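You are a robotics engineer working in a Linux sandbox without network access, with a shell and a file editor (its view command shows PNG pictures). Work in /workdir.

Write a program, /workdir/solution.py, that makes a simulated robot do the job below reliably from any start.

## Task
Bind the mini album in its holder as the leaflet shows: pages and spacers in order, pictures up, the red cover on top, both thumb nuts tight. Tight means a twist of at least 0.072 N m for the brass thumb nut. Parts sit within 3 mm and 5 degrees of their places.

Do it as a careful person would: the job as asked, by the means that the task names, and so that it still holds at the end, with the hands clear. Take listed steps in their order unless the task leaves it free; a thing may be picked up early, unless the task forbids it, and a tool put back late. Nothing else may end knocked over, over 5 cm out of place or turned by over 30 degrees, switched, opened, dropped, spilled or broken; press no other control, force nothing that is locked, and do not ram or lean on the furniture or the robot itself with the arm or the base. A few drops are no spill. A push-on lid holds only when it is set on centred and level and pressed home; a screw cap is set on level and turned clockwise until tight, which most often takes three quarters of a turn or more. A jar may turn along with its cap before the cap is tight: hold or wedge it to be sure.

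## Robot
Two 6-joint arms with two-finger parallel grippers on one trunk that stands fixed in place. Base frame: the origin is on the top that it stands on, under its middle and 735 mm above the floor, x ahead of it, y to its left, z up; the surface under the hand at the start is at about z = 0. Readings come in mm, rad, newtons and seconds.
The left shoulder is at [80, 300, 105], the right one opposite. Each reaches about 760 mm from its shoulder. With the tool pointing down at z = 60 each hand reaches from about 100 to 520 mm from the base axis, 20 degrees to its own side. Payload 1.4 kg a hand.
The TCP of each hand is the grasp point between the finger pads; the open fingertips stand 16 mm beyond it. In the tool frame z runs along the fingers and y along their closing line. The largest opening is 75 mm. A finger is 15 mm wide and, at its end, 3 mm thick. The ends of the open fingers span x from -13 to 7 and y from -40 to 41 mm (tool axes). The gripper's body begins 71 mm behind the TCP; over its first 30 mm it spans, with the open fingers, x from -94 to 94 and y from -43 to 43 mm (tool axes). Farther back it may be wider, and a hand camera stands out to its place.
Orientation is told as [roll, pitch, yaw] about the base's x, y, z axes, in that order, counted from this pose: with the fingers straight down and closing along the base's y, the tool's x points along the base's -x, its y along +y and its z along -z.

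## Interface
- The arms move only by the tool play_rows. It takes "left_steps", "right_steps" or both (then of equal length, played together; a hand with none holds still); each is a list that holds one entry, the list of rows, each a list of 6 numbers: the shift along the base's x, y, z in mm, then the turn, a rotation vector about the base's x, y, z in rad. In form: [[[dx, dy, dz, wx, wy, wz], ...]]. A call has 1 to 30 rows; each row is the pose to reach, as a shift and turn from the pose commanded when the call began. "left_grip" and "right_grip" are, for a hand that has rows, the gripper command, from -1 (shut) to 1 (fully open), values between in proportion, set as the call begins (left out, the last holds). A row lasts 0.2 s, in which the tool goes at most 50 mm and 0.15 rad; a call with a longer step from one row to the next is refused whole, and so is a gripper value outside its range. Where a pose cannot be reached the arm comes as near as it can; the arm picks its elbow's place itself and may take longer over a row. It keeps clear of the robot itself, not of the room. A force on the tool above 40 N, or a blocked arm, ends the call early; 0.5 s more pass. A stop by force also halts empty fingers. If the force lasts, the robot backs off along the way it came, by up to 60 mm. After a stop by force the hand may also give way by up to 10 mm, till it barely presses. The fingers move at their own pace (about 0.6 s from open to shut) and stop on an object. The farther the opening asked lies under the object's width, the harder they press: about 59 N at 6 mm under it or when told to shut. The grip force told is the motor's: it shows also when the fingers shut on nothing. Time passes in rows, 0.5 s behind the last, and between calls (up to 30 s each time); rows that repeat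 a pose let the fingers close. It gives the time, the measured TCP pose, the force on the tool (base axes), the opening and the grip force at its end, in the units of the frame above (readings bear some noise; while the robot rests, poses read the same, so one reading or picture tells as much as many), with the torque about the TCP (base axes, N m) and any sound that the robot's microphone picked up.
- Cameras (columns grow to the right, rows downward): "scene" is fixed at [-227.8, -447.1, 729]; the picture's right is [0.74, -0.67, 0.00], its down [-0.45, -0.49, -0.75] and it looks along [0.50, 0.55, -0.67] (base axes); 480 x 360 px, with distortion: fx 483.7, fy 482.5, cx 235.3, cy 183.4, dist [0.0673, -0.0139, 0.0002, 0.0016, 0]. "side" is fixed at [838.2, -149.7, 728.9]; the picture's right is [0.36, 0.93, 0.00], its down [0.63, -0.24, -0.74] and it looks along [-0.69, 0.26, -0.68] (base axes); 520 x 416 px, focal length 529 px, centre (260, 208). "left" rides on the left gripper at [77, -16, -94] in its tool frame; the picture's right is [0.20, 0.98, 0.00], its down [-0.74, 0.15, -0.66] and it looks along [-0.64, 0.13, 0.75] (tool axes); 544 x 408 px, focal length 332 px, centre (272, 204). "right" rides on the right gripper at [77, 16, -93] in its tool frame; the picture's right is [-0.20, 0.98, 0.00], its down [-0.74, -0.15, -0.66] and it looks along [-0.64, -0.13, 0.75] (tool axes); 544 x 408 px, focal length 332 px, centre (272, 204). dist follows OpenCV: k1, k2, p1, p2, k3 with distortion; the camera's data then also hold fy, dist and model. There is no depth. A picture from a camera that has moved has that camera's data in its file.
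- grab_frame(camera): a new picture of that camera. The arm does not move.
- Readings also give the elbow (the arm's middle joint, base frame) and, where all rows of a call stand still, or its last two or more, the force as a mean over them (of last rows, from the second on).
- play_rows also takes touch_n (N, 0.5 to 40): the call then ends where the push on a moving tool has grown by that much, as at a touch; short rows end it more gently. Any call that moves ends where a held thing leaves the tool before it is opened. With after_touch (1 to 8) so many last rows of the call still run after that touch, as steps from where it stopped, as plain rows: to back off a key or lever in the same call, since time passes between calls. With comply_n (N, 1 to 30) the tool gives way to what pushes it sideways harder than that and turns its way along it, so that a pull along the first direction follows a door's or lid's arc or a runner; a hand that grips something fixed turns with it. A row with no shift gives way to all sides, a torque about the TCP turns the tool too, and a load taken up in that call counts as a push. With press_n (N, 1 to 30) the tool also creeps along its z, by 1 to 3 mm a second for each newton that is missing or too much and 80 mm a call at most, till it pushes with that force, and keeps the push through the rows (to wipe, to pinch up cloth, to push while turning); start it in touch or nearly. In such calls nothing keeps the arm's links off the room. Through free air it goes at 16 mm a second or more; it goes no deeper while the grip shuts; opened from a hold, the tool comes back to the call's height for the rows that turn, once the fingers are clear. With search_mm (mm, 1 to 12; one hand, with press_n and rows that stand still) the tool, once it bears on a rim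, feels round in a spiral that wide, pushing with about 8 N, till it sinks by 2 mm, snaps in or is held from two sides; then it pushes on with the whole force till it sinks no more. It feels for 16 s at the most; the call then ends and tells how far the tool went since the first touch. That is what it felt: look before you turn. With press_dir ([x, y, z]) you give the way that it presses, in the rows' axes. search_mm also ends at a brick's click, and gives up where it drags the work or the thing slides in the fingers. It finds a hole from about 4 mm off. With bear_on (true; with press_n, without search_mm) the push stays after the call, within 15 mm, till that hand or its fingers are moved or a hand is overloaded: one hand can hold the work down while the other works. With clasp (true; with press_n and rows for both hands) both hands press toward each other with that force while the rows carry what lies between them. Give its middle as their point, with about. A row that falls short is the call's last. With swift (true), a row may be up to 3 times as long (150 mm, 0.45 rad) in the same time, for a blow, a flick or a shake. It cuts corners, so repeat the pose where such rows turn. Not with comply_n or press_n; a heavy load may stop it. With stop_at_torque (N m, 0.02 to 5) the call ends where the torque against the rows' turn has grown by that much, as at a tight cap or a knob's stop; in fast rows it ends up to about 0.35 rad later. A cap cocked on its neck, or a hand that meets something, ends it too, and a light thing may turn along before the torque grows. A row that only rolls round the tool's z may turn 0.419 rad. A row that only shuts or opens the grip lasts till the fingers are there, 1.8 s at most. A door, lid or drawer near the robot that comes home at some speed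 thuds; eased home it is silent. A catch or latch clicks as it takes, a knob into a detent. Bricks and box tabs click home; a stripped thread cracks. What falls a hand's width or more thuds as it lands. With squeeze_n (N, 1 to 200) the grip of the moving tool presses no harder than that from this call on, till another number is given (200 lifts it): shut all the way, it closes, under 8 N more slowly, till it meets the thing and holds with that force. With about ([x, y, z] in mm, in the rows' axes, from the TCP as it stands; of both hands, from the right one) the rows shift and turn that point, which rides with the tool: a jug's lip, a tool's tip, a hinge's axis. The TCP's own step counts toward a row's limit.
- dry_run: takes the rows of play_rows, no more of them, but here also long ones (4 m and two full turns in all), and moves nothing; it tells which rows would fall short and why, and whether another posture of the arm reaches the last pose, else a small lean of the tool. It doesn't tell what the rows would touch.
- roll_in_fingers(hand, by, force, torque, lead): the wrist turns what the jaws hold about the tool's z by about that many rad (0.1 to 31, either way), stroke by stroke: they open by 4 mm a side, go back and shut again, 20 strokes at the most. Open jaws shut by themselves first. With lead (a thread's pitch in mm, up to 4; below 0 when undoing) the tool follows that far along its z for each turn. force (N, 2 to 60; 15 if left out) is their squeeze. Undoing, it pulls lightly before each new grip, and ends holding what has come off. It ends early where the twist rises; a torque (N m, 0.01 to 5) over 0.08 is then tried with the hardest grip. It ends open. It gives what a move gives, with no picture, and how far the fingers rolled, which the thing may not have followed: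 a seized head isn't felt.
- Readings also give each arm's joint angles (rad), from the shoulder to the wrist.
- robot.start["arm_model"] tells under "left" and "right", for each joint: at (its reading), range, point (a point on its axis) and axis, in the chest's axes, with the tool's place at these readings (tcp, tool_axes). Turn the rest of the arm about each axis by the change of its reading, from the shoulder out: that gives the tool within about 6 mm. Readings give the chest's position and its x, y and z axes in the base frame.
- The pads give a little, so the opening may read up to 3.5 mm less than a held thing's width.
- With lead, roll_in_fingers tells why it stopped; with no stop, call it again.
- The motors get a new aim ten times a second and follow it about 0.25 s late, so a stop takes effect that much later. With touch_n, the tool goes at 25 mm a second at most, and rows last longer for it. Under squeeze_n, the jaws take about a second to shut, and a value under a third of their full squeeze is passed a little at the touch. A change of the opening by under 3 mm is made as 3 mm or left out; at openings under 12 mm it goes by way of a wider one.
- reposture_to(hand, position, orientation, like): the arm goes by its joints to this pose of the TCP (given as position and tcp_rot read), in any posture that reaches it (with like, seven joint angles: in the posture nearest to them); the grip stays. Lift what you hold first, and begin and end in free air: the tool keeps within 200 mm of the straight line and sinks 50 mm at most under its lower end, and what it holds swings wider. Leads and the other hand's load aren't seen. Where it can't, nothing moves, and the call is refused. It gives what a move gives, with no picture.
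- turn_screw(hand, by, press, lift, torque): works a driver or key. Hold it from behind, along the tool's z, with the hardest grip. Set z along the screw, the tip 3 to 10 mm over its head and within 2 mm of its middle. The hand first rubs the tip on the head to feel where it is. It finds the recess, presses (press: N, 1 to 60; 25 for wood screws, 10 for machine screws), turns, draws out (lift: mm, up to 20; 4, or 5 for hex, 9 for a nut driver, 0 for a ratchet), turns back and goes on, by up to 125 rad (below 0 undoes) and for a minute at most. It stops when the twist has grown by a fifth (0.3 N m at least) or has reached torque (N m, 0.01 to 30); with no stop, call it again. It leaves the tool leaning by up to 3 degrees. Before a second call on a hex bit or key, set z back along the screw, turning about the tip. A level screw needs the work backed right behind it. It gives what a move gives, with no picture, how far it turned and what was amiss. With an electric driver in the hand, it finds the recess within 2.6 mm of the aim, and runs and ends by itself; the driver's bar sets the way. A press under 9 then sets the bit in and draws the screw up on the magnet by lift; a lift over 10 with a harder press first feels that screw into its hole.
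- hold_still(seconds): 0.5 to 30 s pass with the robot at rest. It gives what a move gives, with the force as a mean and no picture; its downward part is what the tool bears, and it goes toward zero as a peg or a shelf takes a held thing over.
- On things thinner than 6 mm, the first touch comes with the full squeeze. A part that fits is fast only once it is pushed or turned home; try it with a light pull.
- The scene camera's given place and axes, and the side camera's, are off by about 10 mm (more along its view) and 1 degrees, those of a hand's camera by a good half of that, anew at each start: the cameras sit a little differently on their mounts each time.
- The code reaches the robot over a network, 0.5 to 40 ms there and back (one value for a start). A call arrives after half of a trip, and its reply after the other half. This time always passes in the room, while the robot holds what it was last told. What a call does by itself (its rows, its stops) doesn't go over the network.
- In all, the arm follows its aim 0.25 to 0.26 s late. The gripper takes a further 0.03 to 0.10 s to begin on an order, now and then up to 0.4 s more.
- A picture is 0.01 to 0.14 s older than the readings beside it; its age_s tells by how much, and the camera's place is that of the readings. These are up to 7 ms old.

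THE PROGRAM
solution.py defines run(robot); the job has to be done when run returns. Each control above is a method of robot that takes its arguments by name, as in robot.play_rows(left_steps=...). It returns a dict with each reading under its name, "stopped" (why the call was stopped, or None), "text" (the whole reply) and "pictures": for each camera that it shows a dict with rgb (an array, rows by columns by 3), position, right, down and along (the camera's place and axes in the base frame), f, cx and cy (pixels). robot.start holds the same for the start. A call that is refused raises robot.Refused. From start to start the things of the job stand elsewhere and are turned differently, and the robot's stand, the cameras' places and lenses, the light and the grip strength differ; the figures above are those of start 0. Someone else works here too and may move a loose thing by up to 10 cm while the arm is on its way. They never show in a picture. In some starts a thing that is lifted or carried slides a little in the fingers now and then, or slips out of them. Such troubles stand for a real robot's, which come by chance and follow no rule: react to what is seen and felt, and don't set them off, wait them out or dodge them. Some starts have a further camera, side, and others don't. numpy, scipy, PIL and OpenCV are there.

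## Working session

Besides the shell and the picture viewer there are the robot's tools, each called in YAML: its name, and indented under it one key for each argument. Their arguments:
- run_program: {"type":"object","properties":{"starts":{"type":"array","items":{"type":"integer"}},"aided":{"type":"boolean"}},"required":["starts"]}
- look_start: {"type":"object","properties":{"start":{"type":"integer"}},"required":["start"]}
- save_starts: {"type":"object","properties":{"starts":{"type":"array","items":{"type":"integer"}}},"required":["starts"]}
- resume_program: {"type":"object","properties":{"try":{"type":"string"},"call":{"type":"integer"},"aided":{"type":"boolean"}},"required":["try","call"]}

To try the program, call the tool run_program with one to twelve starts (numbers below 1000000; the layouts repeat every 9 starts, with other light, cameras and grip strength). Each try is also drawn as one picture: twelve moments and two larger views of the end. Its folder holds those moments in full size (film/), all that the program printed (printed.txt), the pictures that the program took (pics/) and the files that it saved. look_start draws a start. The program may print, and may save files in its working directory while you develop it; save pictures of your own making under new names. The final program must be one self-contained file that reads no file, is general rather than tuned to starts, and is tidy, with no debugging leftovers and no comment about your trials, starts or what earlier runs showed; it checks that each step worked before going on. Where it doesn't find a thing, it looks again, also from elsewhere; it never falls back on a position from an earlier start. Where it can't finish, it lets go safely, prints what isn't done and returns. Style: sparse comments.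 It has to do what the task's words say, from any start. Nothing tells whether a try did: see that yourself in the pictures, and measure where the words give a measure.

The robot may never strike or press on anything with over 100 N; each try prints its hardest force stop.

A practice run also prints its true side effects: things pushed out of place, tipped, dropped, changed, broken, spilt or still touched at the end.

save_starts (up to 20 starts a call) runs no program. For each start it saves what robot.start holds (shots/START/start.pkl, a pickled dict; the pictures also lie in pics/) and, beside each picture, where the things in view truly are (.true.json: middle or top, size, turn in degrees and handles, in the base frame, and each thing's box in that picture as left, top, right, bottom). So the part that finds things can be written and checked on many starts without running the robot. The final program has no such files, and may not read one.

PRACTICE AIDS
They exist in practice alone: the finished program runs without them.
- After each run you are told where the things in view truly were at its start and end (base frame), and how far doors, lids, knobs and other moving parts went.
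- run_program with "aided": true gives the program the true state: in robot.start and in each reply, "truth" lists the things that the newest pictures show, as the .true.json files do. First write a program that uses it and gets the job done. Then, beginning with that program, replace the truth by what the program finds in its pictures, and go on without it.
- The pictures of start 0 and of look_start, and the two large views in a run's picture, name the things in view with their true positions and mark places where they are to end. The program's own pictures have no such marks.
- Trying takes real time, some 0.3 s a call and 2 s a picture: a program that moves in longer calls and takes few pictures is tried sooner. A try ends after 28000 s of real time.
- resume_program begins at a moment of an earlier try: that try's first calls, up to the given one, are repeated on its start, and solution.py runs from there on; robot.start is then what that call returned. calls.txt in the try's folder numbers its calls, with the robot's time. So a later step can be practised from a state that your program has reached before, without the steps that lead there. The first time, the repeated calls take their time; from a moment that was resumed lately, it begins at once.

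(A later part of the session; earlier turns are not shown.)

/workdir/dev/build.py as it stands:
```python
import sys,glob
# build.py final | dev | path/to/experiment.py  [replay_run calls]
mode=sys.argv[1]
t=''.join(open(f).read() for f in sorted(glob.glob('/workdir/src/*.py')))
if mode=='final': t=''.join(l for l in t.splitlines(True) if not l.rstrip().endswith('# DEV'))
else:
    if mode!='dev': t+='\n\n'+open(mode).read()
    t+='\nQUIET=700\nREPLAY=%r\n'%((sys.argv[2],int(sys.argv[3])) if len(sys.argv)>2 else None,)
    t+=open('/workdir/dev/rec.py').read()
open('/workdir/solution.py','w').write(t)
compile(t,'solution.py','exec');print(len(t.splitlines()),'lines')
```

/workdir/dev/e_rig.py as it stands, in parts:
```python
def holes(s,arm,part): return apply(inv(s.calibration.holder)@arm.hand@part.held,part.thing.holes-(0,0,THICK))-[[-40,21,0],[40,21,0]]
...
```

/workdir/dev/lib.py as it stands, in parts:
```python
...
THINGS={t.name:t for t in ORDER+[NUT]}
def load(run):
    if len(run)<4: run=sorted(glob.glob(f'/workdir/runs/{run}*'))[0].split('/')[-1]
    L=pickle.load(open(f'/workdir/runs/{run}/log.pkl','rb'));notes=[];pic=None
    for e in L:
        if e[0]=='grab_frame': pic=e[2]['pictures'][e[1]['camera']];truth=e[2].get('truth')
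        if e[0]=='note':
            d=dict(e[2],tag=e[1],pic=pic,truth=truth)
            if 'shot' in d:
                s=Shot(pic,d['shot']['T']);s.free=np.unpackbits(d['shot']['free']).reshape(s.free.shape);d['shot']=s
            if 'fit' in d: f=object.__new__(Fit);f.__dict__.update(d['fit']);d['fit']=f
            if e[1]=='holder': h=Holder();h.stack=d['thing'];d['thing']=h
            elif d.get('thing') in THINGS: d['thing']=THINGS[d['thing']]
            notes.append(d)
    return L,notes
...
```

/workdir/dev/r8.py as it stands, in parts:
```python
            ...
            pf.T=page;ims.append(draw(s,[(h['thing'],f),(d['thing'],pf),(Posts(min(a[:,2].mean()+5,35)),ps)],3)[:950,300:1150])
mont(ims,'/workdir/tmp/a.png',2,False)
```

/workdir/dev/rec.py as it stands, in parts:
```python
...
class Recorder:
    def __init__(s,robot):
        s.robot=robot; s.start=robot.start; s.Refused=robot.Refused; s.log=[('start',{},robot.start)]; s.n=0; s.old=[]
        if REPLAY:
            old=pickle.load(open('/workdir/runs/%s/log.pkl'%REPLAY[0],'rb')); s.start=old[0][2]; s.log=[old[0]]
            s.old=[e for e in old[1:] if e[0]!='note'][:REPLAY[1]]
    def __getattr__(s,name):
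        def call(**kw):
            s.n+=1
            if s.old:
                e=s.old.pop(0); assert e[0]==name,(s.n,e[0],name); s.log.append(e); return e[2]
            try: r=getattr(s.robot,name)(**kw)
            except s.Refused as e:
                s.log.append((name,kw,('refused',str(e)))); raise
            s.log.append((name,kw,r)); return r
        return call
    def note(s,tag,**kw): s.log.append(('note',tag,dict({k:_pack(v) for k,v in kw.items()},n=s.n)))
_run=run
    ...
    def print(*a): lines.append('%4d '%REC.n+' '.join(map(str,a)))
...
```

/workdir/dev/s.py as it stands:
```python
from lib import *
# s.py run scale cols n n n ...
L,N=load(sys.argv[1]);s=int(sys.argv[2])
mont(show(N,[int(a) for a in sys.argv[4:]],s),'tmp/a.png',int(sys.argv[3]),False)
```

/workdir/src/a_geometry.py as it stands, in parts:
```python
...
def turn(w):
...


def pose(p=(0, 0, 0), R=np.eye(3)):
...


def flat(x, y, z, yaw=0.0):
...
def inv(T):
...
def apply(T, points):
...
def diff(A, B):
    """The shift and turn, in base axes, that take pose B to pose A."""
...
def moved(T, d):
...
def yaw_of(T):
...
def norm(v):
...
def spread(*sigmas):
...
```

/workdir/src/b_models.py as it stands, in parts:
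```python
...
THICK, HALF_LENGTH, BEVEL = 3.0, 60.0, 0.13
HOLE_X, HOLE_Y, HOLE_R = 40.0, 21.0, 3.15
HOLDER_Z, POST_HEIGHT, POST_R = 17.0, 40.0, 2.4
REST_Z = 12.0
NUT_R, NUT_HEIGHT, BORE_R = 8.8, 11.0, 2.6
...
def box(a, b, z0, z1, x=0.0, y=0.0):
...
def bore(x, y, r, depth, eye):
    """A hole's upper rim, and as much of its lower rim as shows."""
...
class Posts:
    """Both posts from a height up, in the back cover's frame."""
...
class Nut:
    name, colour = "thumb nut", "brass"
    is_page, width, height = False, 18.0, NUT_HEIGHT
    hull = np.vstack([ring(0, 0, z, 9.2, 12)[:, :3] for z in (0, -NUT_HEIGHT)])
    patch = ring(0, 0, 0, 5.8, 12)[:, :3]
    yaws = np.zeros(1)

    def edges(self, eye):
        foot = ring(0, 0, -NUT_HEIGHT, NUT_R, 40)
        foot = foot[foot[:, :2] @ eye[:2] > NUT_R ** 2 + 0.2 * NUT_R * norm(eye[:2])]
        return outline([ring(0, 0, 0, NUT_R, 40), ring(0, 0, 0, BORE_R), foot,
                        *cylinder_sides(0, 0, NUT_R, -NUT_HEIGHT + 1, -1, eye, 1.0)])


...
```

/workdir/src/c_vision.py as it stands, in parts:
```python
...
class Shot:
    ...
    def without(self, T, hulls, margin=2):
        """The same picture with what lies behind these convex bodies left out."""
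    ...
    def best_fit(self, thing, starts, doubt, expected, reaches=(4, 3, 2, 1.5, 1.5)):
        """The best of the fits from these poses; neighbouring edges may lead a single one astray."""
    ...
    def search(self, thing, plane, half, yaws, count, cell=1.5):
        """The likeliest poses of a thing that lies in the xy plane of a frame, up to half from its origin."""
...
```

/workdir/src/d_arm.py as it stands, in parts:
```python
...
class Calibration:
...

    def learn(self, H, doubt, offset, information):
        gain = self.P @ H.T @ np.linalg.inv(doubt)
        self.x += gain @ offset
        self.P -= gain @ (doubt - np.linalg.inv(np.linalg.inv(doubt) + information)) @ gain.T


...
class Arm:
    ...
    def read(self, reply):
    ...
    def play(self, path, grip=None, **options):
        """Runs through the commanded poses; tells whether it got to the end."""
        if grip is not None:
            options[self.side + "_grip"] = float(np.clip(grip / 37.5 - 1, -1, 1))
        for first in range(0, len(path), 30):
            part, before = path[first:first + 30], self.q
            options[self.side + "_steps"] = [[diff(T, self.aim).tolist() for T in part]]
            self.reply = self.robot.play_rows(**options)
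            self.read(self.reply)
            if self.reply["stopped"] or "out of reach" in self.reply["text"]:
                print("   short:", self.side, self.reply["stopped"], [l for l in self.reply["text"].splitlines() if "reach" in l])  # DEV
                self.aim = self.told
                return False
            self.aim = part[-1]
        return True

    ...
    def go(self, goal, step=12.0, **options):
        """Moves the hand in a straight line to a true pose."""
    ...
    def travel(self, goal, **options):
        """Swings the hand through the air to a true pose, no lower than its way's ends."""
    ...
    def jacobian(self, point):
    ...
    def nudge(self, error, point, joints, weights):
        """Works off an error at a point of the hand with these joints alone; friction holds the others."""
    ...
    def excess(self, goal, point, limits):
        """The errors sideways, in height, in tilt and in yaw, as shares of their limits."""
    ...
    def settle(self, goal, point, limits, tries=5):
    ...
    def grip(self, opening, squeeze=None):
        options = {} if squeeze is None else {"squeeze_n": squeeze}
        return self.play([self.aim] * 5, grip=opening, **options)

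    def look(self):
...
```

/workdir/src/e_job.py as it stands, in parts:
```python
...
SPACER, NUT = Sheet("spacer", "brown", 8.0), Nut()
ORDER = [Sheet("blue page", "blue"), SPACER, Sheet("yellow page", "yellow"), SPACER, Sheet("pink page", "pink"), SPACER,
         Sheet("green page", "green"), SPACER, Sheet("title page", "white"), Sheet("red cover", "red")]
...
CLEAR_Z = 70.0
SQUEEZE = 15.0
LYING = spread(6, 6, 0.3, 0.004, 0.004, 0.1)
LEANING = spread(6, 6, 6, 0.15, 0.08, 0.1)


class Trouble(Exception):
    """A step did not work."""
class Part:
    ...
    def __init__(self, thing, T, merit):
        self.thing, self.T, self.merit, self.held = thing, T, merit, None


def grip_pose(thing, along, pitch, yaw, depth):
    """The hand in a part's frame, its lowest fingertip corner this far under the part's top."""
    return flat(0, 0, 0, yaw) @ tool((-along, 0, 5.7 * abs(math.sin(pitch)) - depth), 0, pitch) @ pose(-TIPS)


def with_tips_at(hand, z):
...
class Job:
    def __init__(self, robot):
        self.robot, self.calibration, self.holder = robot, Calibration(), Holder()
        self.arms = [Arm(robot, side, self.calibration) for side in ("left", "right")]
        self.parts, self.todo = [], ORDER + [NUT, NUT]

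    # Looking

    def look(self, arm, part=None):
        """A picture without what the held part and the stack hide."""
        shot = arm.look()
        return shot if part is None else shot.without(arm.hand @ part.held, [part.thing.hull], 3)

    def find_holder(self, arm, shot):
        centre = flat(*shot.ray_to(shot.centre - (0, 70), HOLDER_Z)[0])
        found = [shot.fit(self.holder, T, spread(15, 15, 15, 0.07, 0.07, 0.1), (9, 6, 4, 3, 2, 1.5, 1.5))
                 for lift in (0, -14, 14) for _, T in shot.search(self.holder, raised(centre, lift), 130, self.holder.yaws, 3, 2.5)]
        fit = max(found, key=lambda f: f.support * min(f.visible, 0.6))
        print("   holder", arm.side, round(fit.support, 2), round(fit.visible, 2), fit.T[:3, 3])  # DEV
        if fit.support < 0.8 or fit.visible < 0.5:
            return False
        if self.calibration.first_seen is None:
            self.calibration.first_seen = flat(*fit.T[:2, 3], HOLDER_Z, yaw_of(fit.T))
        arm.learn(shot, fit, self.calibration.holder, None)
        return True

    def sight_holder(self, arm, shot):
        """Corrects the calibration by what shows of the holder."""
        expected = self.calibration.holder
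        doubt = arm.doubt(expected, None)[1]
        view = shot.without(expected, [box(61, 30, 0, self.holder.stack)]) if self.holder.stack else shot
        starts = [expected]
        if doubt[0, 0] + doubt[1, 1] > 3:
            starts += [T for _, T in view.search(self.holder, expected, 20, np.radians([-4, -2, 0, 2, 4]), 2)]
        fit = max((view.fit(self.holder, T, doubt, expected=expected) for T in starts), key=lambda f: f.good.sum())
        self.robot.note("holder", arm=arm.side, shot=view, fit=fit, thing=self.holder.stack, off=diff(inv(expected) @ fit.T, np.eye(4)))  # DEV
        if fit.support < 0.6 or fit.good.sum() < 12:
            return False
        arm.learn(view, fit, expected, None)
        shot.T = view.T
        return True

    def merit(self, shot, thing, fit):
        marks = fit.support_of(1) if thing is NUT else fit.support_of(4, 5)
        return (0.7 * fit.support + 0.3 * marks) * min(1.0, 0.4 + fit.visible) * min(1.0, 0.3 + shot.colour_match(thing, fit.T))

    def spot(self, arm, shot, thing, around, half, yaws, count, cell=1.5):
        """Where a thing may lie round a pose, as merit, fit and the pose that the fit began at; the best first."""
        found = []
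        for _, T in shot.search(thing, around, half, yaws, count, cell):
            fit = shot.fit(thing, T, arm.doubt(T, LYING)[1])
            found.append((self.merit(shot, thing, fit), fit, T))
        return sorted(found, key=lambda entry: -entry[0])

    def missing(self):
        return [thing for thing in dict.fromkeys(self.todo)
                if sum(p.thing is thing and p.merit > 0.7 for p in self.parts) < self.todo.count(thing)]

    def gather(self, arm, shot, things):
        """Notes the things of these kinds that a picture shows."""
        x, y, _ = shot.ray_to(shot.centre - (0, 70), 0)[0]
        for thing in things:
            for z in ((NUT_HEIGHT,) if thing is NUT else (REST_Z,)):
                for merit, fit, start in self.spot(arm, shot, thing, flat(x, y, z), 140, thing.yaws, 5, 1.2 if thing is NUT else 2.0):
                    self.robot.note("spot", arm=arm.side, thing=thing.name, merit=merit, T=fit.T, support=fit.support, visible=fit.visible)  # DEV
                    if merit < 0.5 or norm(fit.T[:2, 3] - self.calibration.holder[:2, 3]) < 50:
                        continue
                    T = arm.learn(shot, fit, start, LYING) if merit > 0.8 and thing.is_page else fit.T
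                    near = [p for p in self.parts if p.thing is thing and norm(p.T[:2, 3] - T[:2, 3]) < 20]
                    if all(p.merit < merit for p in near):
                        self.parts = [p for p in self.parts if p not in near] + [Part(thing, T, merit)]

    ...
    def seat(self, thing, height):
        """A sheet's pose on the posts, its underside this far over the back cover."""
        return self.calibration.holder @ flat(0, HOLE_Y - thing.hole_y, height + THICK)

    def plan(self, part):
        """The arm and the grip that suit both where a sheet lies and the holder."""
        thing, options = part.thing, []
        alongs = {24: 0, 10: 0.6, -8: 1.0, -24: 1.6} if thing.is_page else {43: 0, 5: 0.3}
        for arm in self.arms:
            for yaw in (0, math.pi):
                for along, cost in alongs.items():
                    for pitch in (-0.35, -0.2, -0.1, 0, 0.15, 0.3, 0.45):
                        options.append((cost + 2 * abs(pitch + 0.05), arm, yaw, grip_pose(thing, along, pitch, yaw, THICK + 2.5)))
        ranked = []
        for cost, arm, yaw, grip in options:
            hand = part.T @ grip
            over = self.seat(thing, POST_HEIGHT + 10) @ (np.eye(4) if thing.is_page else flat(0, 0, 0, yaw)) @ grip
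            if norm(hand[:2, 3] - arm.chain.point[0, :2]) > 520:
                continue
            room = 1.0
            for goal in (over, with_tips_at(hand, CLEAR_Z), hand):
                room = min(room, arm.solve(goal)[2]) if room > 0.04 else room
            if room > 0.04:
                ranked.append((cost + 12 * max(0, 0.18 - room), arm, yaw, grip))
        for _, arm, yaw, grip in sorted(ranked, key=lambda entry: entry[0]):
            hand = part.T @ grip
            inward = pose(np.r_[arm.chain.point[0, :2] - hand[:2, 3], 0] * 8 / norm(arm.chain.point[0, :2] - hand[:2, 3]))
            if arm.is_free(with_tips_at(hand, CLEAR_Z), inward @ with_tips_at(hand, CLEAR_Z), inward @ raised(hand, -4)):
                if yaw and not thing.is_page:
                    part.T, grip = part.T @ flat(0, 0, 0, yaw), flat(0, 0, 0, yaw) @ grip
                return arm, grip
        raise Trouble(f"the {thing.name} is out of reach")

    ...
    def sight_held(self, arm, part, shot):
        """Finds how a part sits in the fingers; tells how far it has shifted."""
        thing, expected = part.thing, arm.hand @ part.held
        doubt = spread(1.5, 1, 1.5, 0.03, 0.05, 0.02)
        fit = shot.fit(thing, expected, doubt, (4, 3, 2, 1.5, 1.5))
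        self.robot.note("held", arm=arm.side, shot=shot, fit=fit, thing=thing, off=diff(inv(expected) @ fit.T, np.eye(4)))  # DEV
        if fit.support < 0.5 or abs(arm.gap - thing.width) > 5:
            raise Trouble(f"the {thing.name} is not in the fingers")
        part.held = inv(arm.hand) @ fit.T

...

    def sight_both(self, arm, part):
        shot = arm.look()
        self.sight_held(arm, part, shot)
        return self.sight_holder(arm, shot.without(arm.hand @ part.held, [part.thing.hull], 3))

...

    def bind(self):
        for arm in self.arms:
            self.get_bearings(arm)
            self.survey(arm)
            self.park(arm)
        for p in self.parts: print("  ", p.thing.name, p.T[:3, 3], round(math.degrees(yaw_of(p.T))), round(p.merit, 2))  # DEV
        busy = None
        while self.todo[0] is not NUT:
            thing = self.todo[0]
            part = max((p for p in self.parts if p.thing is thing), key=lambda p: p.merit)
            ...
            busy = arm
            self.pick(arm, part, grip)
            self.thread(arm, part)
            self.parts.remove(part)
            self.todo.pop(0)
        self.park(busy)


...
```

```bash
cd /workdir
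python3 - <<'EOF'
p='src/b_models.py';t=open(p).read()
t=t.replace('HOLE_X, HOLE_Y, HOLE_R = 40.0, 21.0, 3.15','HOLE_X, HOLE_Y, HOLE_R = 40.0, 21.0, 3.22')
t=t.replace('HOLDER_Z, POST_HEIGHT, POST_R = 17.0, 40.0, 2.4','HOLDER_Z, POST_HEIGHT, SHANK_HEIGHT, POST_R = 17.0, 40.0, 30.8, 2.4')
open(p,'w').write(t)

p='src/d_arm.py';t=open(p).read()
t=t.replace('''    def learn(self, H, doubt, offset, information):''','''    def loosen(self, index):
        """Allows for a hand that has been pushed off its readings."""
        local = np.arange(-6, 0) + (index + 1) * len(self.ARM)
        self.P[local] = self.P[:, local] = 0
        self.P[local, local] = np.square([1.8] * 3 + [0.005] * 3)
        self.x[local[3:]] = 0

    def learn(self, H, doubt, offset, information):''')
open(p,'w').write(t)

p='src/e_job.py';t=open(p).read()
t=t.replace('SQUEEZE = 15.0','SQUEEZE = 30.0')
t=t.replace('''        self.parts, self.todo = [], ORDER + [NUT, NUT]
''','''        self.parts, self.todo, self.cover_shift = [], ORDER + [NUT, NUT], np.eye(4)

    @property
    def back_cover(self):
        return self.calibration.holder @ self.cover_shift
''')
a=t.index('    def look(self, arm, part=None)');b=t.index('    def find_holder');t=t[:a]+t[b:]
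a=t.index('    def sight_holder');b=t.index('    def merit')
t=t[:a]+'''    def sight_holder(self, arm, shot, pushed=False):
        """Corrects the calibration by what shows of the holder."""
        if pushed:
            self.calibration.loosen(arm.index)
        expected = self.calibration.holder
        doubt = arm.doubt(expected, None)[1]
        view = shot.without(expected, [box(61, 30, 0, self.holder.stack)]) if self.holder.stack else shot
        starts = [expected]
        if doubt[0, 0] + doubt[1, 1] > 3:
            starts += [T for _, T in view.search(self.holder, expected, 14, np.radians([-3, -1.5, 0, 1.5, 3]), 2)]
        fit = view.best_fit(self.holder, starts, doubt, expected)
        if fit.support < 0.8 and not pushed:
            return self.sight_holder(arm, shot, True)
        self.robot.note("holder", arm=arm.side, shot=view, fit=fit, thing=self.holder.stack, off=diff(inv(expected) @ fit.T, np.eye(4)))  # DEV
        if fit.support < 0.65 or fit.good.sum() < 12:
            print("   holder not seen", round(fit.support, 2), fit.good.sum())  # DEV
            return False
        arm.learn(view, fit, expected, None)
        shot.T = view.T
        return True

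    def sight_posts(self, shot, bare_from):
        """Finds where the back cover lies within its play in the holder."""
        posts, holder = Posts(bare_from), self.calibration.holder
        fit = shot.fit(posts, self.back_cover, spread(0.3, 0.3, 0.02, 0.001, 0.001, 0.003), (3, 2, 1.5, 1.5))
        self.robot.note("posts", shot=shot, fit=fit, thing=bare_from)  # DEV
        print("   posts", round(fit.support, 2), round(fit.visible, 2), diff(inv(holder) @ fit.T, np.eye(4))[[0, 1, 5]] * [1, 1, 1e3])  # DEV
        if fit.support > 0.7 and fit.visible > 0.4:
            self.cover_shift = flat(*np.clip((inv(holder) @ fit.T)[:2, 3], -0.6, 0.6), 0, yaw_of(inv(holder) @ fit.T))

'''+t[b:]
t=t.replace('''            fit = shot.fit(thing, T, arm.doubt(T, LYING)[1])
''','''            fit = shot.best_fit(thing, [T], arm.doubt(T, LYING)[1], T, (6, 4, 3, 2, 1.5))
''')
t=t.replace("return self.calibration.holder @ flat(0, HOLE_Y - thing.hole_y, height + THICK)","return self.back_cover @ flat(0, HOLE_Y - thing.hole_y, height + THICK)")
t=t.replace("yaw, THICK + 2.5)))","yaw, THICK + 1.5)))")
t=t.replace("fit = shot.fit(thing, expected, doubt, (4, 3, 2, 1.5, 1.5))","fit = shot.best_fit(thing, [expected], doubt, expected)")
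a=t.index('    def sight_both');b=t.index('    def bind')
t=t[:a]+'''    def sight_both(self, arm, part, pushed=False):
        """Looks at the held part and the holder; gives the picture."""
        shot = arm.look()
        self.sight_held(arm, part, shot)
        self.sight_holder(arm, shot.without(arm.hand @ part.held, [part.thing.hull], 3), pushed)
        shot.T = arm.hand @ arm.mount
        return shot

    def hand_for(self, part, height, shift=(0, 0, 0)):
        return pose(shift) @ self.seat(part.thing, height) @ inv(part.held)

    def heights(self, arm, part):
        """How far the lower rims of a held part's holes are over the back cover."""
        return apply(inv(self.back_cover) @ arm.hand @ part.held, part.thing.holes)[:, 2] - THICK

    def poised(self, arm, part, step, height, aside):
        """The hand at a height from which a dip of the shoulder alone centres the holes at a step of the posts."""
        twist = arm.jacobian(part.middle)[:, 1]
        twist, level = twist / twist[2], self.hand_for(part, step)
        centre = apply(level, part.middle)
        return pose(centre + twist[:3] * (height - step) + aside, turn(twist[3:] * (height - SHANK_HEIGHT))) @ pose(-centre) @ level

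    def dip(self, arm, part, height):
        for _ in range(2):
            drop = self.heights(arm, part).mean() - height
            if drop > 1.2:
                arm.nudge(np.array([0, 0, -min(drop, 7), 0, 0, 0]), part.middle, arm.SHOULDER, [0, 0, 1, 0, 0, 0])

    def thread(self, arm, part):
        """Works a sheet over the posts' tips and then over the step where their shanks begin."""
        arm.travel(self.hand_for(part, POST_HEIGHT + 12, (-12, -42, 0)))
        shot = self.sight_both(arm, part)
        self.sight_posts(shot.without(arm.hand @ part.held, [part.thing.hull]), self.holder.stack + 3)
        arm.go(self.hand_for(part, POST_HEIGHT + 9))
        arm.go(self.poised(arm, part, POST_HEIGHT, POST_HEIGHT + 3.5, 0), step=3)
        misses, dipped, touched, looks = {POST_HEIGHT: 0, SHANK_HEIGHT: 0}, False, False, 0
        for _ in range(80):
            shot = self.sight_both(arm, part, touched)
            heights, looks = self.heights(arm, part), looks + 1
            print("   at", (apply(inv(self.back_cover) @ arm.hand @ part.held, part.thing.holes - (0, 0, THICK)) - [[-40, 21, 0], [40, 21, 0]]).ravel(), arm.force, "dipped" * dipped)  # DEV
            if heights.max() < SHANK_HEIGHT - 1:
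                print("  through", misses)  # DEV
                return
            step = POST_HEIGHT if heights.max() > POST_HEIGHT - 1.2 else SHANK_HEIGHT
            caught = dipped and heights.min() < step + 0.6
            misses[step] += caught
            if misses[step] >= len(ASIDE):
                break
            if heights.max() < 33:
                self.sight_posts(shot, heights.max() + THICK + 1)
            height = np.clip(heights.mean(), step + 2 + np.ptp(heights) / 2, step + 4.5)
            goal = self.poised(arm, part, step, height, ASIDE[misses[step]])
            dipped = not caught and arm.excess(goal, part.middle, AIM_LIMITS).max() < 1 + 0.15 * looks
            if caught:
                arm.nudge(np.array([0, 0, step + 3 - heights.mean(), 0, 0, 0]), part.middle, arm.SHOULDER, [0, 0, 1, 0, 0, 0])
            if dipped:
                self.dip(arm, part, step - (5.5 if step == POST_HEIGHT else 3))
                touched, looks = True, 0
            else:
                arm.settle(goal, part.middle, AIM_LIMITS, 7)
        raise Trouble(f"the {part.thing.name} does not go onto the posts")

    def lay(self, arm, part):
        """Lowers a threaded sheet until the fingertips are just over the stack, and lets it go."""
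        thing = part.thing
        height = min(self.holder.stack + (3.5 if thing.is_page else 6), SHANK_HEIGHT - 2)
        if self.heights(arm, part).mean() > height + 2:
            arm.go(self.hand_for(part, height, (0, -0.3, 0)), step=3)
            self.sight_both(arm, part, True)
            print("   low", (apply(inv(self.back_cover) @ arm.hand @ part.held, thing.holes - (0, 0, THICK)) - [[-40, 21, 0], [40, 21, 0]]).ravel(), arm.force)  # DEV
        arm.grip(thing.width + 10)
        arm.go(with_tips_at(arm.hand, CLEAR_Z), step=8)
        self.holder.stack += THICK
        shot = arm.look()
        self.sight_holder(arm, shot, True)
        self.sight_posts(shot, self.holder.stack + 2)
        expected = self.seat(thing, self.holder.stack - THICK)
        fit = shot.best_fit(thing, [expected], spread(0.7, 0.7, 1, 0.02, 0.02, 0.01), expected)
        self.robot.note("seated", arm=arm.side, shot=shot, fit=fit, thing=thing)  # DEV
        print("   seated", round(fit.support, 2), diff(inv(expected) @ fit.T, np.eye(4)) * [1, 1, 1, 1e3, 1e3, 1e3])  # DEV

'''+t[b:]
t=t.replace('''            self.thread(arm, part)
''','''            self.thread(arm, part)
            self.lay(arm, part)
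''')
t=t.replace('''        self.thing, self.T, self.merit, self.held = thing, T, merit, None
''','''        self.thing, self.T, self.merit, self.held = thing, T, merit, None

    @property
    def middle(self):
        """The point of the underside that lies between the holes, in the hand's frame."""
        return apply(self.held, self.thing.holes.mean(0) - (0, 0, self.thing.height))
''')
t=t.replace('''LEANING = spread(6, 6, 6, 0.15, 0.08, 0.1)
''','''AIM_LIMITS = (0.35, 1.2, 0.035, 0.005)
ASIDE = [np.array([r * math.cos(2.4 * i), r * math.sin(2.4 * i), 0]) for i, r in enumerate([0, 0] + [0.6] * 3 + [1.0] * 5)]
''')
open(p,'w').write(t)
p='src/d_arm.py';t=open(p).read()
t=t.replace("[self.aim] * 5, grip","[self.aim] * 7, grip");open(p,'w').write(t)
p='dev/lib.py';t=open(p).read()
t=t.replace("            elif d.get('thing') in THINGS","            elif e[1]=='posts': d['thing']=Posts(d['thing'])\n            elif d.get('thing') in THINGS");open(p,'w').write(t)
p='dev/s.py';t=open(p).read().replace("'tmp/a.png'","'/workdir/tmp/a.png'");open(p,'w').write(t)
EOF
python3 dev/build.py dev 010_start0 54
```

```text
1054 lines
```

resume_program:
  try: "010_start0"
  call: 54
  aided: true

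```text
start 0: the program ran to its end; ended at 173 s after 43 calls; force stops 0; side effects: album page blue is still touched; picture: runs/013_start0/film.png
truly, at the start (base frame, mm): blue album page middle [227.0, -127.0, 12.0], turned -79.0 degrees; chipboard spacer middle [344.0, 234.0, 11.0], turned -1.0 degrees; yellow album page middle [203.0, 377.0, 12.0], turned -85.0 degrees; chipboard spacer middle [346.0, -73.0, 11.0], turned 4.0 degrees; pink album page middle [210.0, -41.0, 12.0], turned -79.0 degrees; chipboard spacer middle [390.0, 233.0, 11.0], turned -1.0 degrees; green album page middle [218.0, 202.0, 12.0], turned -85.0 degrees; chipboard spacer middle [392.0, -70.0, 11.0], turned 4.0 degrees; white title page middle [210.0, 289.0, 11.0], turned -85.0 degrees; album front cover middle [244.0, -214.0, 11.0], turned -79.0 degrees; brass thumb nut middle [369.0, 99.0, 6.0], turned -97.0 degrees; brass thumb nut middle [396.0, 29.0, 6.0], turned -103.0 degrees; spacer rest middle [367.0, 233.0, 5.0], turned -1.0 degrees; album leaflet middle [538.0, 226.0, 133.0], turned -92.0 degrees; letter t type block middle [549.0, -223.0, 12.0], turned 3.0 degrees; wood furniture strip middle [492.0, -155.0, 6.0], turned 90.0 degrees
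truly, at the end (base frame, mm): blue album page middle [241.0, 86.0, 60.0], turned -90.0 degrees; chipboard spacer middle [344.0, 234.0, 11.0], turned -1.0 degrees; yellow album page middle [203.0, 377.0, 12.0], turned -85.0 degrees; chipboard spacer middle [346.0, -73.0, 11.0], turned 4.0 degrees; pink album page middle [211.0, -40.0, 12.0], turned -79.0 degrees; chipboard spacer middle [390.0, 233.0, 11.0], turned -1.0 degrees; green album page middle [218.0, 202.0, 12.0], turned -85.0 degrees; chipboard spacer middle [392.0, -70.0, 11.0], turned 4.0 degrees; white title page middle [210.0, 289.0, 11.0], turned -85.0 degrees; album front cover middle [245.0, -213.0, 11.0], turned -79.0 degrees; brass thumb nut middle [369.0, 99.0, 6.0], turned -97.0 degrees; brass thumb nut middle [396.0, 29.0, 6.0], turned -103.0 degrees; album back cover middle [242.0, 85.0, 36.0], turned -90.0 degrees; page rest middle [210.0, 289.0, 5.0], turned -85.0 degrees; spacer rest middle [367.0, 233.0, 5.0], turned -1.0 degrees; page rest middle [228.0, -127.0, 5.0], turned -79.0 degrees
line 1050, in run
    try: _run(REC)
         ~~~~^^^^^
  File "solution.py", line 1015, in run
    Job(robot).bind()
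    ~~~~~~~~~~~~~~~^^
  File "solution.py", line 1006, in bind
    self.thread(arm, part)
    ~~~~~~~~~~~^^^^^^^^^^^
  File "solution.py", line 948, in thread
    print("   at", (apply(inv(self.back_cover) @ arm.hand @ part.held, part.thing.holes - (0, 0, THICK)) - [[-40, 21, 0], [40, 21, 0]]).ravel(), arm.force, "dipped" * dipped)  # DEV
                                                                                                                                                            ~~~~~~~~~^~~~~~~~
TypeError: can't multiply sequence by non-int of type 'numpy.bool'
 
cpu 32
```

```bash
cd /workdir && sed -i 's/"dipped" \* dipped/"dipped" * int(dipped)/' src/e_job.py && python3 dev/build.py dev 010_start0 54; cat runs/013_start0/out.txt | sed -n 20,32p
```

```text
1054 lines
  54    blue page [ 216.6 -127.4   12. ] 9 1.0
  54    red cover [ 230.3 -214.2   12. ] 9 0.83
  54    pink page [198.5 -41.1  11.9] 9 0.99
  54    pink page [191.4   0.1  11.6] -171 0.68
  55 blue page right [-24.    0.   -3.9] 0.1
  80    grasp error [  7.2   3.7  -2.7  14.9 -17.   -7.7]
  81    gap 57.1 27.7
  86    posts 0.95 0.5 [-0.   0.1 -0.3]
  89    at [-2.9 -2.2 39.9 -2.9 -2.4 40.9] [2.2 4.5 3.5] 
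  97 Traceback (most recent call last):
  File "solution.py", line 1050, in run
    try: _run(REC)
         ~~~~^^^^^
```

resume_program:
  try: "010_start0"
  call: 54
  aided: true

```text
start 0: the program ran to its end; ended at 785 s after 655 calls; force stops 0; side effects: album page blue is still touched; picture: runs/014_start0/film.png
truly, at the start (base frame, mm): blue album page middle [227.0, -127.0, 12.0], turned -79.0 degrees; chipboard spacer middle [344.0, 234.0, 11.0], turned -1.0 degrees; yellow album page middle [203.0, 377.0, 12.0], turned -85.0 degrees; chipboard spacer middle [346.0, -73.0, 11.0], turned 4.0 degrees; pink album page middle [210.0, -41.0, 12.0], turned -79.0 degrees; chipboard spacer middle [390.0, 233.0, 11.0], turned -1.0 degrees; green album page middle [218.0, 202.0, 12.0], turned -85.0 degrees; chipboard spacer middle [392.0, -70.0, 11.0], turned 4.0 degrees; white title page middle [210.0, 289.0, 11.0], turned -85.0 degrees; album front cover middle [244.0, -214.0, 11.0], turned -79.0 degrees; brass thumb nut middle [369.0, 99.0, 6.0], turned -97.0 degrees; brass thumb nut middle [396.0, 29.0, 6.0], turned -103.0 degrees; spacer rest middle [367.0, 233.0, 5.0], turned -1.0 degrees; album leaflet middle [538.0, 226.0, 133.0], turned -92.0 degrees; letter t type block middle [549.0, -223.0, 12.0], turned 3.0 degrees; wood furniture strip middle [492.0, -155.0, 6.0], turned 90.0 degrees
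truly, at the end (base frame, mm): blue album page middle [241.0, 86.0, 63.0], turned -90.0 degrees; chipboard spacer middle [344.0, 234.0, 11.0], turned -1.0 degrees; yellow album page middle [203.0, 377.0, 12.0], turned -85.0 degrees; chipboard spacer middle [346.0, -73.0, 11.0], turned 4.0 degrees; pink album page middle [212.0, -41.0, 12.0], turned -79.0 degrees; chipboard spacer middle [390.0, 233.0, 11.0], turned -1.0 degrees; green album page middle [218.0, 202.0, 12.0], turned -85.0 degrees; chipboard spacer middle [392.0, -70.0, 11.0], turned 4.0 degrees; white title page middle [210.0, 289.0, 11.0], turned -85.0 degrees; album front cover middle [246.0, -213.0, 11.0], turned -79.0 degrees; brass thumb nut middle [369.0, 99.0, 6.0], turned -97.0 degrees; brass thumb nut middle [396.0, 29.0, 6.0], turned -103.0 degrees; album back cover middle [240.0, 91.0, 38.0], turned -86.0 degrees; page rest middle [210.0, 289.0, 5.0], turned -85.0 degrees; spacer rest middle [367.0, 233.0, 5.0], turned -1.0 degrees; page rest middle [229.0, -128.0, 5.0], turned -79.0 degrees
  55 blue page right [-24.    0.   -3.9] 0.1
 709 Traceback (most recent call last):
  File "solution.py", line 1050, in run
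    try: _run(REC)
         ~~~~^^^^^
  File "solution.py", line 1015, in run
    Job(robot).bind()
    ~~~~~~~~~~~~~~~^^
  File "solution.py", line 1006, in bind
    self.thread(arm, part)
    ~~~~~~~~~~~^^^^^^^^^^^
  File "solution.py", line 969, in thread
    raise Trouble(f"the {part.thing.name} does not go onto the posts")
<run_path>.Trouble: the blue page does not go onto the posts
 
cpu 44
```

```bash
cd /workdir && cat runs/014_start0/out.txt | cut -c1-110 | head -50; python3 dev/s.py 014 1 3 58 60 65 70 75 80 84 86 89
```

```text
   8    mount left 0.93 [ 79.3 -21.3 -87.4]
  10    holder left 0.98 0.82 [239.6  74.3  18.5]
  37    mount right 0.92 [ 81.4  23.6 -94.8]
  39    holder right 1.0 0.77 [231.8 101.9  22.4]
  54    spacer [394.8 -67.   12.1] 95 0.96
  54    spacer [348.8 -70.9  11.9] 95 0.95
  54    red cover [495.7 140.1  12.2] -163 0.52
  54    thumb nut [397.9  32.   10.9] 0 0.87
  54    thumb nut [369.7 102.2  10.8] 0 0.86
  54    spacer [341.4 236.5  13.5] 90 0.92
  54    spacer [387.7 236.3  13.7] 90 0.9
  54    title page [506.8 190.3  12. ] 4 0.51
  54    title page [408.8 237.4  14.8] -91 0.52
  54    yellow page [194.3 381.1  12.1] 6 0.96
  54    yellow page [189.4 422.9  15.9] -174 0.66
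  54    title page [203. 293.  12.] 6 0.89
  54    green page [211.7 203.8  12. ] 6 0.96
  54    green page [207.5 246.1  12.2] -174 0.73
  54    red cover [498.3  88.2  12.6] 15 0.56
  54    blue page [ 216.6 -127.4   12. ] 9 1.0
  54    red cover [ 230.3 -214.2   12. ] 9 0.83
  54    pink page [198.5 -41.1  11.9] 9 0.99
  54    pink page [191.4   0.1  11.6] -171 0.68
  55 blue page right [-24.    0.   -3.9] 0.1
  80    grasp error [  7.6   4.4  -2.4  21.4 -22.2  -8.4]
  81    gap 57.2 26.3
  86    posts 0.94 0.5 [-0.   0.1 -0.4]
  89    at [-3.3 -3.1 39.8 -3.3 -3.1 41. ] [2.8 3.9 3. ] 
  97    at [-3.5  2.4 42.5 -3.5  3.1 42.5] [-1.9 -1.6 -0.5] 
 105    at [ 0.5  1.3 38.8  0.5  1.2 40.4] [1.7 3.  0.4] 
 113    at [-3.  -2.9 39.4 -3.  -2.8 40. ] [-2.3 -4.3 -1.3] 
 121    at [-2.9  2.4 41.6 -2.9  1.4 41.8] [-1.6 -4.1 -2.3] 
 129    at [-2.   1.4 39.8 -2.1  1.7 41.4] [ 0.4  0.6 -0.2] 
 137    at [-0.4  4.2 42.2 -0.4  4.  42.9] [-1.  -0.5 -0.9] 
 145    at [-1.9 -0.9 39.4 -1.9 -0.8 40.8] [-0.3 -3.4 -1.3] 
 153    at [-2.3  0.7 39.3 -2.3 -0.  39.6] [-2.3 -3.  -1.4] 
 161    at [-2.3 -0.4 40.  -2.3 -0.  39.9] [1.  1.8 0.8] 
 169    at [-3.9  1.4 44.9 -3.9  0.9 43.6] [-1.  -5.1 -1.5] 
 177    at [ 0.7 -1.5 42.3  0.6 -2.8 45.3] [-2.  -4.1 -0.1] 
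 185    at [-3.   0.9 42.3 -3.   1.8 42.6] [-1.1 -0.4  0.2] 
 193    at [-2.2  1.8 42.2 -2.2  1.7 43.1] [0.6 0.6 2.3] 
 201    at [-1.   3.4 42.1 -1.   2.7 42.9] [1.  3.3 3.1] 
 209    at [-1.9  5.2 43.4 -1.9  5.4 43.4] [-2.9 -3.7 -1.1] 
 217    at [-1.3  2.  42.5 -1.3  2.1 44.2] [-1.5 -2.1 -0.8] 
 225    at [-2.5  1.2 42.4 -2.5  1.7 42.7] [-0.1 -1.6  0.3] 
 233    at [-2.8  1.  42.1 -2.8  1.1 42.9] [-1.1  0.   2.2] 
 241    at [-2.2  0.8 42.1 -2.2  1.1 42.3] [-3.2 -4.9 -0.1] 
 249    at [-2.2  0.9 42.  -2.2  1.  42.4] [-0.8 -1.   4. ] 
 257    at [-2.4  1.  42.3 -2.4  1.2 43. ] [-0.8 -2.5 -0.7] 
 265    at [-2.7  1.2 42.5 -2.7  1.4 43.3] [1.3 1.6 3.1] 
```

```bash
cd /workdir && python3 - <<'EOF'
p='dev/rec.py';t=open(p).read()
t=t.replace('''s.log.append(e); return e[2]''','''s.log.append(e); s.replayed=True; return e[2]
            s.replayed=False''')
t=t.replace("s.n=0; s.old=[]","s.n=0; s.old=[]; s.replayed=False")
t=t.replace('''    def note(s,''','''    def true_aim(s,side,before,aim):
        return moved(before,np.array(s.log[-1][1][side+'_steps'][0][-1])) if s.replayed else aim
    def note(s,''')
open(p,'w').write(t)
p='src/d_arm.py';t=open(p).read()
t=t.replace("            part, before = path[first:first + 30], self.q\n","            part = path[first:first + 30]\n")
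t=t.replace("            self.aim = part[-1]\n","            part[-1] = self.robot.true_aim(self.side, self.aim, part[-1])  # DEV\n            self.aim = part[-1]\n")
open(p,'w').write(t)
p='src/e_job.py';t=open(p).read()
t=t.replace("p.merit > 0.7 for p","p.merit > 0.8 for p")
t=t.replace("norm(p.T[:2, 3] - T[:2, 3]) < 20]","norm(apply(p.T, (0, thing.hole_y, 0)) - apply(T, (0, thing.hole_y, 0))) < 15]")
open(p,'w').write(t)
p='src/b_models.py';t=open(p).read()
t=t.replace("is_page, width, height = False, 18.0, NUT_HEIGHT","is_page, width, height, hole_y, holes = False, 18.0, NUT_HEIGHT, 0.0, np.zeros((1, 3))")
open(p,'w').write(t)
EOF
python3 - <<'EOF'
import pickle
L=pickle.load(open('/workdir/runs/014_start0/log.pkl','rb'))
e=[e for e in L if e[0]=='play_rows'][60]
print(e[2]['text'][:900]);print(e[2].keys())
e=[e for e in L if e[0]=='dry_run'][0];print(e[2]['text'][:600])
EOF
python3 dev/build.py dev
```

```text
time_s: 172.3
left_position: [309.5, 328.9, 119.6]
left_tcp_rot: [0.003, -0.036, 0.066]
left_ft_force: [-0.9, -0.2, -0.4]
left_wrist_torque: [-0.03, 0.05, 0.0]
left_finger_gap: 75.1
left_gripper_force: 0.2
left_joint angles: [-0.108, 0.054, 0.0, 1.785, 1.265, 1.573, -0.042]
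left_elbow: [94.0, 303.9, 369.0]
right_position: [196.5, 98.5, 83.0]
right_tcp_rot: [0.111, -0.026, -0.035]
right_ft_force: [-1.9, -1.6, -0.5]
right_wrist_torque: [0.05, 0.02, -0.02]
right_finger_gap: 57.4
right_gripper_force: 26.9
right_joint angles: [1.138, 0.546, 0.0, 1.297, 1.187, 1.552, 1.173]
right_elbow: [126.1, -158.0, 330.9]
right joints allow a turn about the tool's z of: [0.873, -3.316]
chest position: [0.1, -0.1, 105.0]
chest axes: [[1.0, 0.0, 0.0], [0.0, 1.0, 0.0], [0.0, 0.0, 1.0]]
dict_keys(['stopped', 'text', 'time_s', 'left_position', 'left_tcp_rot', 'left_ft_force', 'left_wrist_torque', 'left_finger_gap', 'left_gripper_force', 'left_joint angles', 'left_elbow', 'right_position', 'right_tcp_rot', 'right_ft_force', 'right_wrist_torque', 'right_finger_gap', 'right_gripper_force', 'right_joint angles', 'right_elbow', "right joints allow a turn about the tool's z of", 'chest position', 'chest axes', 'truth', 'pictures'])
every row is in reach
1058 lines
```

run_program:
  starts: [0]
  aided: true

```text
start 0: the program ran to its end; ended at 887 s after 861 calls; force stops 0; side effects: album spacer is still touched; picture: runs/015_start0/film.png
truly, at the start (base frame, mm): blue album page middle [227.0, -127.0, 12.0], turned -79.0 degrees; chipboard spacer middle [344.0, 234.0, 11.0], turned -1.0 degrees; yellow album page middle [203.0, 377.0, 12.0], turned -85.0 degrees; chipboard spacer middle [346.0, -73.0, 11.0], turned 4.0 degrees; pink album page middle [210.0, -41.0, 12.0], turned -79.0 degrees; chipboard spacer middle [390.0, 233.0, 11.0], turned -1.0 degrees; green album page middle [218.0, 202.0, 12.0], turned -85.0 degrees; chipboard spacer middle [392.0, -70.0, 11.0], turned 4.0 degrees; white title page middle [210.0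, 289.0, 11.0], turned -85.0 degrees; album front cover middle [244.0, -214.0, 11.0], turned -79.0 degrees; brass thumb nut middle [369.0, 99.0, 6.0], turned -97.0 degrees; brass thumb nut middle [396.0, 29.0, 6.0], turned -103.0 degrees; spacer rest middle [367.0, 233.0, 5.0], turned -1.0 degrees; album leaflet middle [538.0, 226.0, 133.0], turned -92.0 degrees; letter t type block middle [549.0, -223.0, 12.0], turned 3.0 degrees; wood furniture strip middle [492.0, -155.0, 6.0], turned 90.0 degrees
truly, at the end (base frame, mm): blue album page middle [242.0, 85.0, 20.0], turned -89.0 degrees; chipboard spacer middle [344.0, 234.0, 11.0], turned -1.0 degrees; yellow album page middle [241.0, 85.0, 26.0], turned -90.0 degrees; chipboard spacer middle [241.0, 106.0, 22.0], turned -90.0 degrees; pink album page middle [210.0, -41.0, 12.0], turned -79.0 degrees; chipboard spacer middle [390.0, 233.0, 11.0], turned -1.0 degrees; green album page middle [218.0, 202.0, 12.0], turned -85.0 degrees; chipboard spacer middle [241.0, 107.0, 56.0], turned -92.0 degrees; white title page middle [210.0, 289.0, 11.0], turned -85.0 degrees; album front cover middle [244.0, -214.0, 11.0], turned -79.0 degrees; brass thumb nut middle [369.0, 99.0, 6.0], turned -97.0 degrees; brass thumb nut middle [396.0, 29.0, 6.0], turned -103.0 degrees; album back cover middle [241.0, 85.0, 36.0], turned -90.0 degrees; page rest middle [210.0, 289.0, 5.0], turned -85.0 degrees; spacer rest middle [367.0, 233.0, 5.0], turned -1.0 degrees; page rest middle [227.0, -127.0, 5.0], turned -79.0 degrees
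acer right [-43.    0.   -3.9] 0.1
 208   through {40.0: np.int64(0), 30.8: np.int64(0)}
 227 yellow page left [-10.    0.   -2.8] -0.3
 264   through {40.0: np.int64(0), 30.8: np.int64(0)}
 270 spacer right [-43.    0.   -3.9] 0.1
 861 Traceback (most recent call last):
  File "solution.py", line 1054, in run
    try: _run(REC)
         ~~~~^^^^^
  File "solution.py", line 1016, in run
    Job(robot).bind()
    ~~~~~~~~~~~~~~~^^
  File "solution.py", line 1007, in bind
    self.thread(arm, part)
    ~~~~~~~~~~~^^^^^^^^^^^
  File "solution.py", line 970, in thread
    raise Trouble(f"the {part.thing.name} does not go onto the posts")
<run_path>.Trouble: the spacer does not go onto the posts
 
cpu 49
```

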